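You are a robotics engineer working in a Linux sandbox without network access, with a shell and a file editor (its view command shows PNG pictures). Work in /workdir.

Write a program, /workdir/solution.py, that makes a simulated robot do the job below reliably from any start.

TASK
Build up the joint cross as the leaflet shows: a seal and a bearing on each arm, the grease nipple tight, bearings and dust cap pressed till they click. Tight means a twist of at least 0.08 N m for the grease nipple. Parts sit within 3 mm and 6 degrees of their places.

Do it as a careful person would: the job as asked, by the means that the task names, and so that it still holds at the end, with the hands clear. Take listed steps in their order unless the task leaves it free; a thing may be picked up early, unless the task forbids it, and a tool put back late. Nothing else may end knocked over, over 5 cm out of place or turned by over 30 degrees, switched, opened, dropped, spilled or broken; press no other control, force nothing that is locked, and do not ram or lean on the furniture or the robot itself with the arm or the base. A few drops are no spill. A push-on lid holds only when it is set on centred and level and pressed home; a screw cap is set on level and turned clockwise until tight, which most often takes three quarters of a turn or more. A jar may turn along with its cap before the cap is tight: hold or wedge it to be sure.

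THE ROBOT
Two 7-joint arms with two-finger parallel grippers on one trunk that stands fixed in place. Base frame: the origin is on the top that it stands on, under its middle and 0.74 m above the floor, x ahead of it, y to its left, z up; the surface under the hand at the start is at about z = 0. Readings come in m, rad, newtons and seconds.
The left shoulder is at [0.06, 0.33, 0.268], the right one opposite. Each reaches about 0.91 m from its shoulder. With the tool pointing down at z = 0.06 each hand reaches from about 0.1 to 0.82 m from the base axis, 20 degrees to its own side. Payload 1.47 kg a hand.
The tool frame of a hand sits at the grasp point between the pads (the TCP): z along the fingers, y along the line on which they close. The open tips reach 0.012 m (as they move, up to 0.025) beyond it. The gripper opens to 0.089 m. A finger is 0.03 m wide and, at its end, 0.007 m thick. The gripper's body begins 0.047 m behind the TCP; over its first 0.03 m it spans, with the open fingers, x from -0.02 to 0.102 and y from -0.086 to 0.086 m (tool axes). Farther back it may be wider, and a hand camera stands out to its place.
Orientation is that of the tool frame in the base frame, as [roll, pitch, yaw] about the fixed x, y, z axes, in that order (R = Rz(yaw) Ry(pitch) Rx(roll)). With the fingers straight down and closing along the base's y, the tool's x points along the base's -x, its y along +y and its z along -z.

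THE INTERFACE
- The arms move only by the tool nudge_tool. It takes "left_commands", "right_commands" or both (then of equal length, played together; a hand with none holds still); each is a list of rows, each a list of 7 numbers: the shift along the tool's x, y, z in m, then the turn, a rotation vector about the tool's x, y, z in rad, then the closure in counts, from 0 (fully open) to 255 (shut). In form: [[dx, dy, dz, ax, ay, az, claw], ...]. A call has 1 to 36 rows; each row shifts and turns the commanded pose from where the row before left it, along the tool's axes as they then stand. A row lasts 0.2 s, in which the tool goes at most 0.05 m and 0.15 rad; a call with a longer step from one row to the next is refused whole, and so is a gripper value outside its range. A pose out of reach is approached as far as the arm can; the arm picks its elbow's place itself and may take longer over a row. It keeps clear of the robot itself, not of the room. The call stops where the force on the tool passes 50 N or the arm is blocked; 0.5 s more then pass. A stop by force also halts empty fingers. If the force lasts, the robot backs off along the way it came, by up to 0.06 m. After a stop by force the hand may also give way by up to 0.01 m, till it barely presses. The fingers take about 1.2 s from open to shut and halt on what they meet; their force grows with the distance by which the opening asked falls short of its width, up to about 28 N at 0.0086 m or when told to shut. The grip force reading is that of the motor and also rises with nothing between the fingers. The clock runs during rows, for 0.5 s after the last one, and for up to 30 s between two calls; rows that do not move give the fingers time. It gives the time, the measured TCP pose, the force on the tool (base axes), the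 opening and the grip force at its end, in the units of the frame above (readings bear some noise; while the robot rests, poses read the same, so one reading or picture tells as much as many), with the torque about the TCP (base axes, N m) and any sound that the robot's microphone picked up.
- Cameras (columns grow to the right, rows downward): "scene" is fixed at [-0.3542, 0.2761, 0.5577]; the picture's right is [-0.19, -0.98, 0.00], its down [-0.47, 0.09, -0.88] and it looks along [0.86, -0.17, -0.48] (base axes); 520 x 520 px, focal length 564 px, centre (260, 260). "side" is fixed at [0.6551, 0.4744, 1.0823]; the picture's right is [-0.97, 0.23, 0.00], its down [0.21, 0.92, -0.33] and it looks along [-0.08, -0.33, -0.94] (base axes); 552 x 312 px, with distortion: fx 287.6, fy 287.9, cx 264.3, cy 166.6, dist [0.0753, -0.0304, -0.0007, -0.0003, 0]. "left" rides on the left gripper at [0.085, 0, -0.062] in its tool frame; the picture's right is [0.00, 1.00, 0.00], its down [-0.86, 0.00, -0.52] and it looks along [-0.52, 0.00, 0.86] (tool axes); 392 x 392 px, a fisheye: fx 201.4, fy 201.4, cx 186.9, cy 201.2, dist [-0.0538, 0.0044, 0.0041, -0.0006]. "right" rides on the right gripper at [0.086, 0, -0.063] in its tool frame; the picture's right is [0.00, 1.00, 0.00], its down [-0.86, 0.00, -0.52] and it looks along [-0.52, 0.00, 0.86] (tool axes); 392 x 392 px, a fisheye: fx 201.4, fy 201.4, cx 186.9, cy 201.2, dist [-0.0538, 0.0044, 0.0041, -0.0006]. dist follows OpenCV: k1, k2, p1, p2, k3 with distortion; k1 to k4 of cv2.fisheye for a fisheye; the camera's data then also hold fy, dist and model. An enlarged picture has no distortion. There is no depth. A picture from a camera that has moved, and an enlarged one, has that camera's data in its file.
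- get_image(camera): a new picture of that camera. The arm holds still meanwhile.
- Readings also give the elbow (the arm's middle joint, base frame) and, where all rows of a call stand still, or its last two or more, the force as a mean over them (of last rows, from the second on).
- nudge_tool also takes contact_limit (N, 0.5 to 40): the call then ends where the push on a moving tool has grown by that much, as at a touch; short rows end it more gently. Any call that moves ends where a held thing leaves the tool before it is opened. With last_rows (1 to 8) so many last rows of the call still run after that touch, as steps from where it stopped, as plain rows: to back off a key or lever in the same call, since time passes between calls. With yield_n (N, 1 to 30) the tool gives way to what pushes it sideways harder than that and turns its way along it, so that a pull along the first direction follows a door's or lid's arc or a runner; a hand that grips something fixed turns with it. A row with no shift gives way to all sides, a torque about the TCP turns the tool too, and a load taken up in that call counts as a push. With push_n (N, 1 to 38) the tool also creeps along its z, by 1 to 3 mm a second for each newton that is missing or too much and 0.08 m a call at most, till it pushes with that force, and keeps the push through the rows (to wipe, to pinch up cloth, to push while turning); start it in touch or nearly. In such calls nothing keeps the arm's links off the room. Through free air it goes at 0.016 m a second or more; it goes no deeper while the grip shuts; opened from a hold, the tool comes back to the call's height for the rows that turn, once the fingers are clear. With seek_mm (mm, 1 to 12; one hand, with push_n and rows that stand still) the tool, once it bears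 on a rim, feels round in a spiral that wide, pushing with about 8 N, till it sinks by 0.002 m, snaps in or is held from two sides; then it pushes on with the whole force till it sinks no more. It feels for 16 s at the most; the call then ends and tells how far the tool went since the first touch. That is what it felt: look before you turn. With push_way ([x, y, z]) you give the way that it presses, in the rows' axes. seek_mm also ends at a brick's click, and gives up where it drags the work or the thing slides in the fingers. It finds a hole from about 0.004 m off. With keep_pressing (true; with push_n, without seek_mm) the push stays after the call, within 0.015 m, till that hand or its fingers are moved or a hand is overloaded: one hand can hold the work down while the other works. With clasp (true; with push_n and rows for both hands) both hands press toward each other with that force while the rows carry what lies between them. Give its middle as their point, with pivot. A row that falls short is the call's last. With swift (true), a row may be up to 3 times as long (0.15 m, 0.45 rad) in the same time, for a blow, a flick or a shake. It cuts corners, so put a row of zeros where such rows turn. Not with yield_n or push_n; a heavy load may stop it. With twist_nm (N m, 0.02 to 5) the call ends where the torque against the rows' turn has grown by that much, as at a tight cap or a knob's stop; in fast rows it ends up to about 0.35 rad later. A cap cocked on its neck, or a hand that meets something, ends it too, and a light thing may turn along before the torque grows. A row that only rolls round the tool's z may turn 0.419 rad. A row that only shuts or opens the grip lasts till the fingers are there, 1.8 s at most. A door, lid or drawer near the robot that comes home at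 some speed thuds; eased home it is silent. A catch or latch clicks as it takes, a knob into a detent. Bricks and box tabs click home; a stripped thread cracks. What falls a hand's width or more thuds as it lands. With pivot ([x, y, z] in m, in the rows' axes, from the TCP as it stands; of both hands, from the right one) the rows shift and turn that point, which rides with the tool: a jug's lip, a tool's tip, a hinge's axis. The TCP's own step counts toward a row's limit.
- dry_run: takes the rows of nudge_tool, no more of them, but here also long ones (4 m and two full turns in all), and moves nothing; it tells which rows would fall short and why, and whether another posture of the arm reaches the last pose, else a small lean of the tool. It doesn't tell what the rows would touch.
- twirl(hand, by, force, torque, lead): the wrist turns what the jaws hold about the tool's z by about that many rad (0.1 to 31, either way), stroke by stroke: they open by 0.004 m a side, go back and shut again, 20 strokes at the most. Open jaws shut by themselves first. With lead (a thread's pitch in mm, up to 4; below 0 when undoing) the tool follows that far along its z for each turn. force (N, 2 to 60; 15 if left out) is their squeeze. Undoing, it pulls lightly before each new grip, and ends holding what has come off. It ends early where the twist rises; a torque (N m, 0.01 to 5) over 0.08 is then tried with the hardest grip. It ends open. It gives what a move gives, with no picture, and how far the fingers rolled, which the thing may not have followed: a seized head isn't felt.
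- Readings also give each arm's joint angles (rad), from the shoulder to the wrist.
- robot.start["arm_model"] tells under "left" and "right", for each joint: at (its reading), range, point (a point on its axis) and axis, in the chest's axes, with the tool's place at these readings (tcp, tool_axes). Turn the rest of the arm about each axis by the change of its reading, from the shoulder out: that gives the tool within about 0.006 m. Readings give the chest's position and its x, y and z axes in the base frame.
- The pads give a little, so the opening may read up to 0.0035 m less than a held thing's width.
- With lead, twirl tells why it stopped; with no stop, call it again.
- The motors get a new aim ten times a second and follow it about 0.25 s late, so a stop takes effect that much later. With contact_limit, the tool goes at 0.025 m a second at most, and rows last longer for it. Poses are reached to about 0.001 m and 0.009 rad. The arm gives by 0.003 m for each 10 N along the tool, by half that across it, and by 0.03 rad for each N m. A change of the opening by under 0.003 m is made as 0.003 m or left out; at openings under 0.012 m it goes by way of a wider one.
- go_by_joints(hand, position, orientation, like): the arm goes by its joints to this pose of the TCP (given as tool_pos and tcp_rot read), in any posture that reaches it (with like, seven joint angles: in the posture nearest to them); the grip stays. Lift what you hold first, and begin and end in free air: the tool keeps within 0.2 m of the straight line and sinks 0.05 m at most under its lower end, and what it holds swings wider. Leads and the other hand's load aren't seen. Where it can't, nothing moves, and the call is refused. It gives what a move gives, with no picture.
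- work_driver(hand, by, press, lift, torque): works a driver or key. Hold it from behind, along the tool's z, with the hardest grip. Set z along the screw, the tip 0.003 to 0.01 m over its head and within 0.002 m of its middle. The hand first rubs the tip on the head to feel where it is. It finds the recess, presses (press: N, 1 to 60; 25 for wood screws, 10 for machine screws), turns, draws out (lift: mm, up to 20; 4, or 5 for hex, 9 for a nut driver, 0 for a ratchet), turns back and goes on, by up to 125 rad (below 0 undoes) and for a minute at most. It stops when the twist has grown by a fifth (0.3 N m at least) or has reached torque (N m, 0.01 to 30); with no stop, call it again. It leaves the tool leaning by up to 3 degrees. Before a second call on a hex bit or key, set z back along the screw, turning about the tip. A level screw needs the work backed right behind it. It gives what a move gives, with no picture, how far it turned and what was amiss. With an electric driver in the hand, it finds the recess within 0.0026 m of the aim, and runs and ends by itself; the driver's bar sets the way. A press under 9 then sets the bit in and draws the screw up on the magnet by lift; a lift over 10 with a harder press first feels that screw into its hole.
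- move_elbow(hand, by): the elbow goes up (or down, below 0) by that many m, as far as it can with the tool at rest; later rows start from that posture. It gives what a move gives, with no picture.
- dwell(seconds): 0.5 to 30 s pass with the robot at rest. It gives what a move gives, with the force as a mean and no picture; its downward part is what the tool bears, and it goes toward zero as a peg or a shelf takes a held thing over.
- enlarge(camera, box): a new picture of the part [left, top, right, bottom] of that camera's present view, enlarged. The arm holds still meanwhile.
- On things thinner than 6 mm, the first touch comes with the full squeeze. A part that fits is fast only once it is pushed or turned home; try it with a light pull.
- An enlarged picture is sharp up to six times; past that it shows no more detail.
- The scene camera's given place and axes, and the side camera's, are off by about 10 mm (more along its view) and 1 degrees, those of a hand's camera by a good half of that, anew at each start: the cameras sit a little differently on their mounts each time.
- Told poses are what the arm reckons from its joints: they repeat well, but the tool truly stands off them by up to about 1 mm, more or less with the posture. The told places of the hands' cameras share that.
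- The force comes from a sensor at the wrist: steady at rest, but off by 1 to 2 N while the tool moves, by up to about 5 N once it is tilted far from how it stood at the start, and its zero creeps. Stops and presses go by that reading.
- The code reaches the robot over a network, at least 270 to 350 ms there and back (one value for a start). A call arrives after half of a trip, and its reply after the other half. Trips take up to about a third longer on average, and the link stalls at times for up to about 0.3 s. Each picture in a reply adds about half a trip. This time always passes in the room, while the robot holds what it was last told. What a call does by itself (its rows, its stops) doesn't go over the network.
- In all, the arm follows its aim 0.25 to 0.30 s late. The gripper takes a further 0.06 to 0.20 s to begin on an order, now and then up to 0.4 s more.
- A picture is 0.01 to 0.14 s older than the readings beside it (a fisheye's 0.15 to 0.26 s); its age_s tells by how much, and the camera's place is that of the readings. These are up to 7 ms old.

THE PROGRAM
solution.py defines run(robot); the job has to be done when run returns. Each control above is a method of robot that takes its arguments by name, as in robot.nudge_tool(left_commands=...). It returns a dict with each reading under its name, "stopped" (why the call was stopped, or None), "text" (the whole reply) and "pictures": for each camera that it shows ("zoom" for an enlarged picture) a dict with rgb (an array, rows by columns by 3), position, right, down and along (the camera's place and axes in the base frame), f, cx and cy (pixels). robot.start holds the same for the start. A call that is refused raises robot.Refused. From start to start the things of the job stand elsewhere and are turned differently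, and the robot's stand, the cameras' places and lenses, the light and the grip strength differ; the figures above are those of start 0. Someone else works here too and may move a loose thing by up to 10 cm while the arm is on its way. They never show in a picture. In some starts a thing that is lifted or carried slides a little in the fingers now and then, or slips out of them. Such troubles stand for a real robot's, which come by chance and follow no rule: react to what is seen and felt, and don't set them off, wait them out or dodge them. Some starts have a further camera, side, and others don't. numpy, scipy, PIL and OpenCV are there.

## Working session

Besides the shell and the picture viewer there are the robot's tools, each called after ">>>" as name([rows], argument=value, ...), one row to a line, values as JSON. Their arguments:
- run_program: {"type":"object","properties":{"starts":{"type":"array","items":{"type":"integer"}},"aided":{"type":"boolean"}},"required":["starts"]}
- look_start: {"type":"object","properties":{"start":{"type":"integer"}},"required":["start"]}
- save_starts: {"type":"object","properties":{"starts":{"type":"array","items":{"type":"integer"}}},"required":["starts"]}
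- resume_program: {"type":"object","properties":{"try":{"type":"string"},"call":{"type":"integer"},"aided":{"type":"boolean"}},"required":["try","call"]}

Start 0 reads:
t: 0.0
left_tool_pos: [0.3596, 0.1532, 0.3313]
left_tcp_rot: [3.14, 0.002, 3.136]
left_wrist_force: [0.0, 0.0, 0.0]
left_wrist_torque: [0.0, 0.0, 0.0]
left_grip_width: 0.0887
left_grip_force: 0.1
left_joint angles: [0.93, -0.471, -0.309, 2.169, -0.141, 1.426, -2.471]
left_elbow: [0.0201, 0.4099, 0.5522]
right_tool_pos: [0.3645, -0.1437, 0.3792]
right_tcp_rot: [3.141, 0.0, -3.142]
right_wrist_force: [0.0, 0.0, 0.0]
right_wrist_torque: [0.0, 0.0, 0.0]
right_grip_width: 0.0887
right_grip_force: 0.0
right_joint angles: [0.679, -0.396, -0.099, 1.993, -0.038, 1.541, -2.553]
right_elbow: [0.0131, -0.3751, 0.5587]
chest position: [0.0001, 0.0, 0.2679]
chest axes: [[1.0, 0.0, 0.0], [0.0, 1.0, 0.0], [0.0, 0.0, 1.0]]
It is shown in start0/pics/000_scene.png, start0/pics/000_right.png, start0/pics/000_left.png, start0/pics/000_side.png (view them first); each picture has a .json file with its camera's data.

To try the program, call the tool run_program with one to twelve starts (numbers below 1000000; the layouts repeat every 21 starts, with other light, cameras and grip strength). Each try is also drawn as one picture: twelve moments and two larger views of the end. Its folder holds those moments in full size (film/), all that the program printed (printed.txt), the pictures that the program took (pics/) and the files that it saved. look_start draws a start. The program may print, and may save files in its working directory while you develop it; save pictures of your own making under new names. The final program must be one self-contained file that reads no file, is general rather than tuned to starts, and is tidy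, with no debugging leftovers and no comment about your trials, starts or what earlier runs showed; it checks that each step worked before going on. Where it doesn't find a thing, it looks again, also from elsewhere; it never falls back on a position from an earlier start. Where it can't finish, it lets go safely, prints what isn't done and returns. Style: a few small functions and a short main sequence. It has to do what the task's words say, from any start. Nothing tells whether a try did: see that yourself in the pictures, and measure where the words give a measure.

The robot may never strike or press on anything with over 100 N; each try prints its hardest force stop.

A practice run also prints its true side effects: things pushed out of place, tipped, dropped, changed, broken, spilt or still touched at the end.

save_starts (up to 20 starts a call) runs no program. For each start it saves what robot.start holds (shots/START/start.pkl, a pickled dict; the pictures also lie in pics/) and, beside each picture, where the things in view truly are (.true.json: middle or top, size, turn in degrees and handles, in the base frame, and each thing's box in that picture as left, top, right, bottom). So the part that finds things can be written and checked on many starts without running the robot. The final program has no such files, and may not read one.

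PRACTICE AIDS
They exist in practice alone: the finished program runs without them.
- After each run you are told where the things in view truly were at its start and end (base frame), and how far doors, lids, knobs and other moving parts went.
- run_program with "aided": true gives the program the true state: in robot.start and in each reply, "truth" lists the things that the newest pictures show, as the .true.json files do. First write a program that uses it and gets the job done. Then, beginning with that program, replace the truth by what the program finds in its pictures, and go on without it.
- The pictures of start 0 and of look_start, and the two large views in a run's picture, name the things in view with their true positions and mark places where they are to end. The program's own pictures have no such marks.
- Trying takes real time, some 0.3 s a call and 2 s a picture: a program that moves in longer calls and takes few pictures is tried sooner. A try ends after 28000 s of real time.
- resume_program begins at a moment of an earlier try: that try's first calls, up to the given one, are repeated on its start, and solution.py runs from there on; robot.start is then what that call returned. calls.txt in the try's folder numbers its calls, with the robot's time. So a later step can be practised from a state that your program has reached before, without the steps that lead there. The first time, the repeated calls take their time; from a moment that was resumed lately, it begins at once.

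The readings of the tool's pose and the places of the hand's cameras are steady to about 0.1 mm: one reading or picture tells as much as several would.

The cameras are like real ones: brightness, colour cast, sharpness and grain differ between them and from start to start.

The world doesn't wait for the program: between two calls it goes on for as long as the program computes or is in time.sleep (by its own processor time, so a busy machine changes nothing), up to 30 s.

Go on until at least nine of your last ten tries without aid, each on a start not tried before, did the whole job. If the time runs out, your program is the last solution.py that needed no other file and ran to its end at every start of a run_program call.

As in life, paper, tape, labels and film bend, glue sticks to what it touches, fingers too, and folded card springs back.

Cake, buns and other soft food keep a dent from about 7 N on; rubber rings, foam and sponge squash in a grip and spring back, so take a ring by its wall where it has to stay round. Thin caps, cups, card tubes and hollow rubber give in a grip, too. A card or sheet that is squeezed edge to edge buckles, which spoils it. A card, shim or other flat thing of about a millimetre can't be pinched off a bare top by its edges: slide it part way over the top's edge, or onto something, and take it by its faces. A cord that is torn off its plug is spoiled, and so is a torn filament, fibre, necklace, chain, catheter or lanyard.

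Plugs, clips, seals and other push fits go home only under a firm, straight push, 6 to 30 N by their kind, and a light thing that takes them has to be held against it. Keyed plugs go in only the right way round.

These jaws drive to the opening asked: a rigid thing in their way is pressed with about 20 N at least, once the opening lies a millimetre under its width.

```bash
cd /workdir; ls -laR . | head -60; cat start0/pics/*.json; nproc; free -g; python3 -c "import cv2, numpy, scipy; print(cv2.__version__, numpy.__version__, scipy.__version__)"
```

```text
.:
total 16
drwxr-xr-x  4 agent agent 4096 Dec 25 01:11 .
drwxr-xr-x 22 root  root  4096 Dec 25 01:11 ..
drwxr-xr-x  2 agent agent 4096 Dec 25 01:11 pics
drwxr-xr-x  3 agent agent 4096 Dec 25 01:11 start0

./pics:
total 8
drwxr-xr-x 2 agent agent 4096 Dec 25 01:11 .
drwxr-xr-x 4 agent agent 4096 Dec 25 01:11 ..

./start0:
total 12
drwxr-xr-x 3 agent agent 4096 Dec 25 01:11 .
drwxr-xr-x 4 agent agent 4096 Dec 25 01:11 ..
drwxr-xr-x 2 agent agent 4096 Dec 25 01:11 pics

./start0/pics:
total 1132
drwxr-xr-x 2 agent agent   4096 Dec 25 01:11 .
drwxr-xr-x 3 agent agent   4096 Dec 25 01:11 ..
-rw-r--r-- 1 agent agent    272 Jan  1  1970 000_left.json
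-rw-r--r-- 1 agent agent 231414 Jan  1  1970 000_left.png
-rw-r--r-- 1 agent agent    273 Jan  1  1970 000_right.json
-rw-r--r-- 1 agent agent 222297 Jan  1  1970 000_right.png
-rw-r--r-- 1 agent agent    198 Jan  1  1970 000_scene.json
-rw-r--r-- 1 agent agent 401056 Jan  1  1970 000_scene.png
-rw-r--r-- 1 agent agent    277 Jan  1  1970 000_side.json
-rw-r--r-- 1 agent agent 272943 Jan  1  1970 000_side.png
{"position": [0.2742, 0.1547, 0.3935], "right": [0.005, 1.0, 0.0022], "down": [0.8553, -0.0055, 0.5181], "along": [0.5181, -0.0007, -0.8554], "f": 201.4, "cx": 186.9, "cy": 201.2, "fy": 201.4, "dist": [-0.0538, 0.0044, 0.0041, -0.0006], "model": "fisheye", "age_s": 0.235}{"position": [0.2769, -0.1446, 0.4433], "right": [-0.0004, 1.0, 0.0006], "down": [0.8557, 0.0001, 0.5175], "along": [0.5175, 0.0006, -0.8557], "f": 201.4, "cx": 186.9, "cy": 201.2, "fy": 201.4, "dist": [-0.0538, 0.0044, 0.0041, -0.0006], "model": "fisheye", "age_s": 0.212}{"position": [-0.3542, 0.2761, 0.5577], "right": [-0.1913, -0.9815, 0.0], "down": [-0.47, 0.0916, -0.8779], "along": [0.8617, -0.1679, -0.4788], "f": 564.1, "cx": 260.0, "cy": 260.0, "age_s": 0.094}{"position": [0.6551, 0.4744, 1.0823], "right": [-0.9739, 0.2271, 0.0], "down": [0.2141, 0.918, -0.3338], "along": [-0.0758, -0.3251, -0.9427], "f": 287.6, "cx": 264.3, "cy": 166.6, "fy": 287.9, "dist": [0.0753, -0.0304, -0.0007, -0.0003, 0], "model": "radial", "age_s": 0.112}2
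               total        used        free      shared  buff/cache   available
Mem:               3           0           3           0           0           3
Swap:              0           0           0
4.12.0 2.3.5 1.16.1
```

View /workdir/start0/pics/000_scene.png

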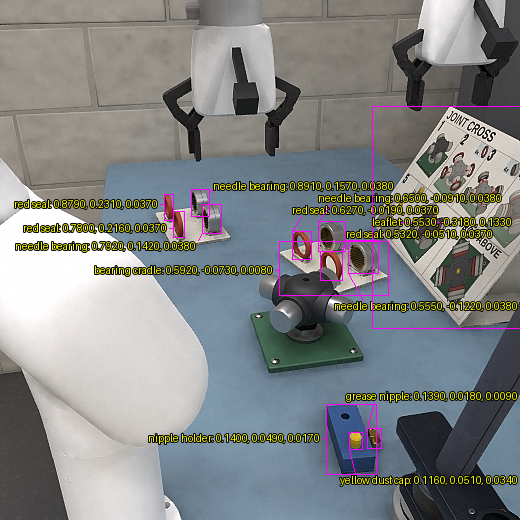

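View /workdir/start0/pics/000_right.png

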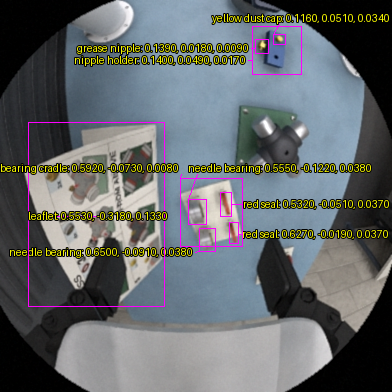

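View /workdir/start0/pics/000_left.png

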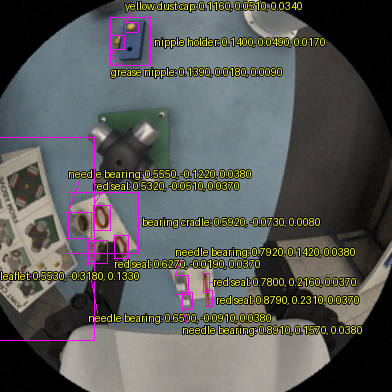

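View /workdir/start0/pics/000_side.png

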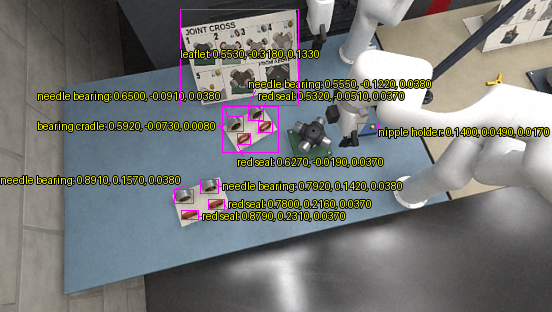

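>>> save_starts(starts=[0,1,2,3,4,5,6,7,8,9,10,11,12,13,14,15,16,17,18,19])

```text
shots/0: start.pkl, pics/000_scene.true.json, pics/000_right.true.json, pics/000_left.true.json, pics/000_side.true.json
shots/1: start.pkl, pics/000_scene.true.json, pics/000_right.true.json, pics/000_left.true.json, pics/000_side.true.json
shots/2: start.pkl, pics/000_scene.true.json, pics/000_right.true.json, pics/000_left.true.json, pics/000_side.true.json
shots/3: start.pkl, pics/000_scene.true.json, pics/000_right.true.json, pics/000_left.true.json, pics/000_side.true.json
shots/4: start.pkl, pics/000_scene.true.json, pics/000_right.true.json, pics/000_left.true.json, pics/000_side.true.json
shots/5: start.pkl, pics/000_scene.true.json, pics/000_right.true.json, pics/000_left.true.json, pics/000_side.true.json
shots/6: start.pkl, pics/000_scene.true.json, pics/000_right.true.json, pics/000_left.true.json, pics/000_side.true.json
shots/7: start.pkl, pics/000_scene.true.json, pics/000_right.true.json, pics/000_left.true.json, pics/000_side.true.json
shots/8: start.pkl, pics/000_scene.true.json, pics/000_right.true.json, pics/000_left.true.json, pics/000_side.true.json
shots/9: start.pkl, pics/000_scene.true.json, pics/000_right.true.json, pics/000_left.true.json, pics/000_side.true.json
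shots/10: start.pkl, pics/000_scene.true.json, pics/000_right.true.json, pics/000_left.true.json, pics/000_side.true.json
shots/11: start.pkl, pics/000_scene.true.json, pics/000_right.true.json, pics/000_left.true.json, pics/000_side.true.json
shots/12: start.pkl, pics/000_scene.true.json, pics/000_right.true.json, pics/000_left.true.json, pics/000_side.true.json
shots/13: start.pkl, pics/000_scene.true.json, pics/000_right.true.json, pics/000_left.true.json, pics/000_side.true.json
shots/14: start.pkl, pics/000_scene.true.json, pics/000_right.true.json, pics/000_left.true.json, pics/000_side.true.json
shots/15: start.pkl, pics/000_scene.true.json, pics/000_right.true.json, pics/000_left.true.json, pics/000_side.true.json
shots/16: start.pkl, pics/000_scene.true.json, pics/000_right.true.json, pics/000_left.true.json, pics/000_side.true.json
shots/17: start.pkl, pics/000_scene.true.json, pics/000_right.true.json, pics/000_left.true.json, pics/000_side.true.json
shots/18: start.pkl, pics/000_scene.true.json, pics/000_right.true.json, pics/000_left.true.json, pics/000_side.true.json
shots/19: start.pkl, pics/000_scene.true.json, pics/000_right.true.json, pics/000_left.true.json, pics/000_side.true.json
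```

```bash
cd /workdir; ls; ls shots shots/0 shots/0/* | head -60; cat shots/0/pics/*scene*.true.json 2>/dev/null || cat shots/0/*true.json
```

```text
pics
shots
start0
shots/0/start.pkl

shots:
0
1
10
11
12
13
14
15
16
17
18
19
2
3
4
5
6
7
8
9

shots/0:
pics
start.pkl

shots/0/pics:
000_left.json
000_left.png
000_left.true.json
000_right.json
000_right.png
000_right.true.json
000_scene.json
000_scene.png
000_scene.true.json
000_side.json
000_side.png
000_side.true.json
{"time_s": 0.0, "things": [{"name": "red seal", "centre": [0.627, -0.019, 0.037], "size": [0.058, 0.058, 0.01], "yaw": -162.0, "tilt": 90, "foot_top_z": [0.008, 0.066], "box": [292, 231, 311, 259]}, {"name": "red seal", "centre": [0.532, -0.051, 0.037], "size": [0.058, 0.058, 0.01], "yaw": -162.0, "tilt": 90, "foot_top_z": [0.008, 0.066], "box": [320, 251, 342, 280]}, {"name": "red seal", "centre": [0.879, 0.231, 0.037], "size": [0.058, 0.058, 0.01], "yaw": -171.0, "tilt": 90, "foot_top_z": [0.008, 0.066], "box": [164, 194, 173, 220]}, {"name": "red seal", "centre": [0.78, 0.216, 0.037], "size": [0.058, 0.058, 0.01], "yaw": -171.0, "tilt": 90, "foot_top_z": [0.008, 0.066], "box": [173, 211, 184, 237]}, {"name": "needle bearing", "centre": [0.65, -0.091, 0.038], "size": [0.06, 0.059, 0.027], "yaw": -162.0, "tilt": 90, "foot_top_z": [0.008, 0.067], "box": [318, 221, 345, 251]}, {"name": "needle bearing", "centre": [0.555, -0.122, 0.038], "size": [0.06, 0.059, 0.027], "yaw": -162.0, "tilt": 90, "foot_top_z": [0.008, 0.067], "box": [348, 240, 378, 273]}, {"name": "needle bearing", "centre": [0.891, 0.157, 0.038], "size": [0.06, 0.059, 0.027], "yaw": -171.0, "tilt": 90, "foot_top_z": [0.008, 0.067], "box": [191, 189, 209, 216]}, {"name": "needle bearing", "centre": [0.792, 0.142, 0.038], "size": [0.06, 0.059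, 0.027], "yaw": -171.0, "tilt": 90, "foot_top_z": [0.008, 0.067], "box": [202, 204, 221, 233]}, {"name": "grease nipple", "centre": [0.139, 0.018, 0.009], "size": [0.02, 0.017, 0.029], "yaw": 79.0, "tilt": 90, "foot_top_z": [0.0, 0.017], "box": [367, 428, 381, 448]}, {"name": "yellow dust cap", "centre": [0.116, 0.051, 0.034], "size": [0.014, 0.014, 0.015], "yaw": -95.0, "tilt": 0, "foot_top_z": [0.026, 0.041], "box": [349, 432, 362, 449]}, {"name": "leaflet", "centre": [0.553, -0.318, 0.133], "size": [0.42, 0.193, 0.265], "yaw": 179.0, "tilt": 0, "foot_top_z": [0.0, 0.265], "box": [372, 106, 520, 328]}, {"name": "nipple holder", "centre": [0.14, 0.049, 0.017], "size": [0.09, 0.04, 0.034], "yaw": 175.0, "tilt": 0, "foot_top_z": [0.0, 0.034], "box": [326, 404, 376, 474]}, {"name": "bearing cradle", "centre": [0.592, -0.073, 0.008], "size": [0.19, 0.13, 0.015], "yaw": -162.0, "tilt": 0, "foot_top_z": [0.0, 0.015], "box": [279, 241, 388, 295]}]}
```

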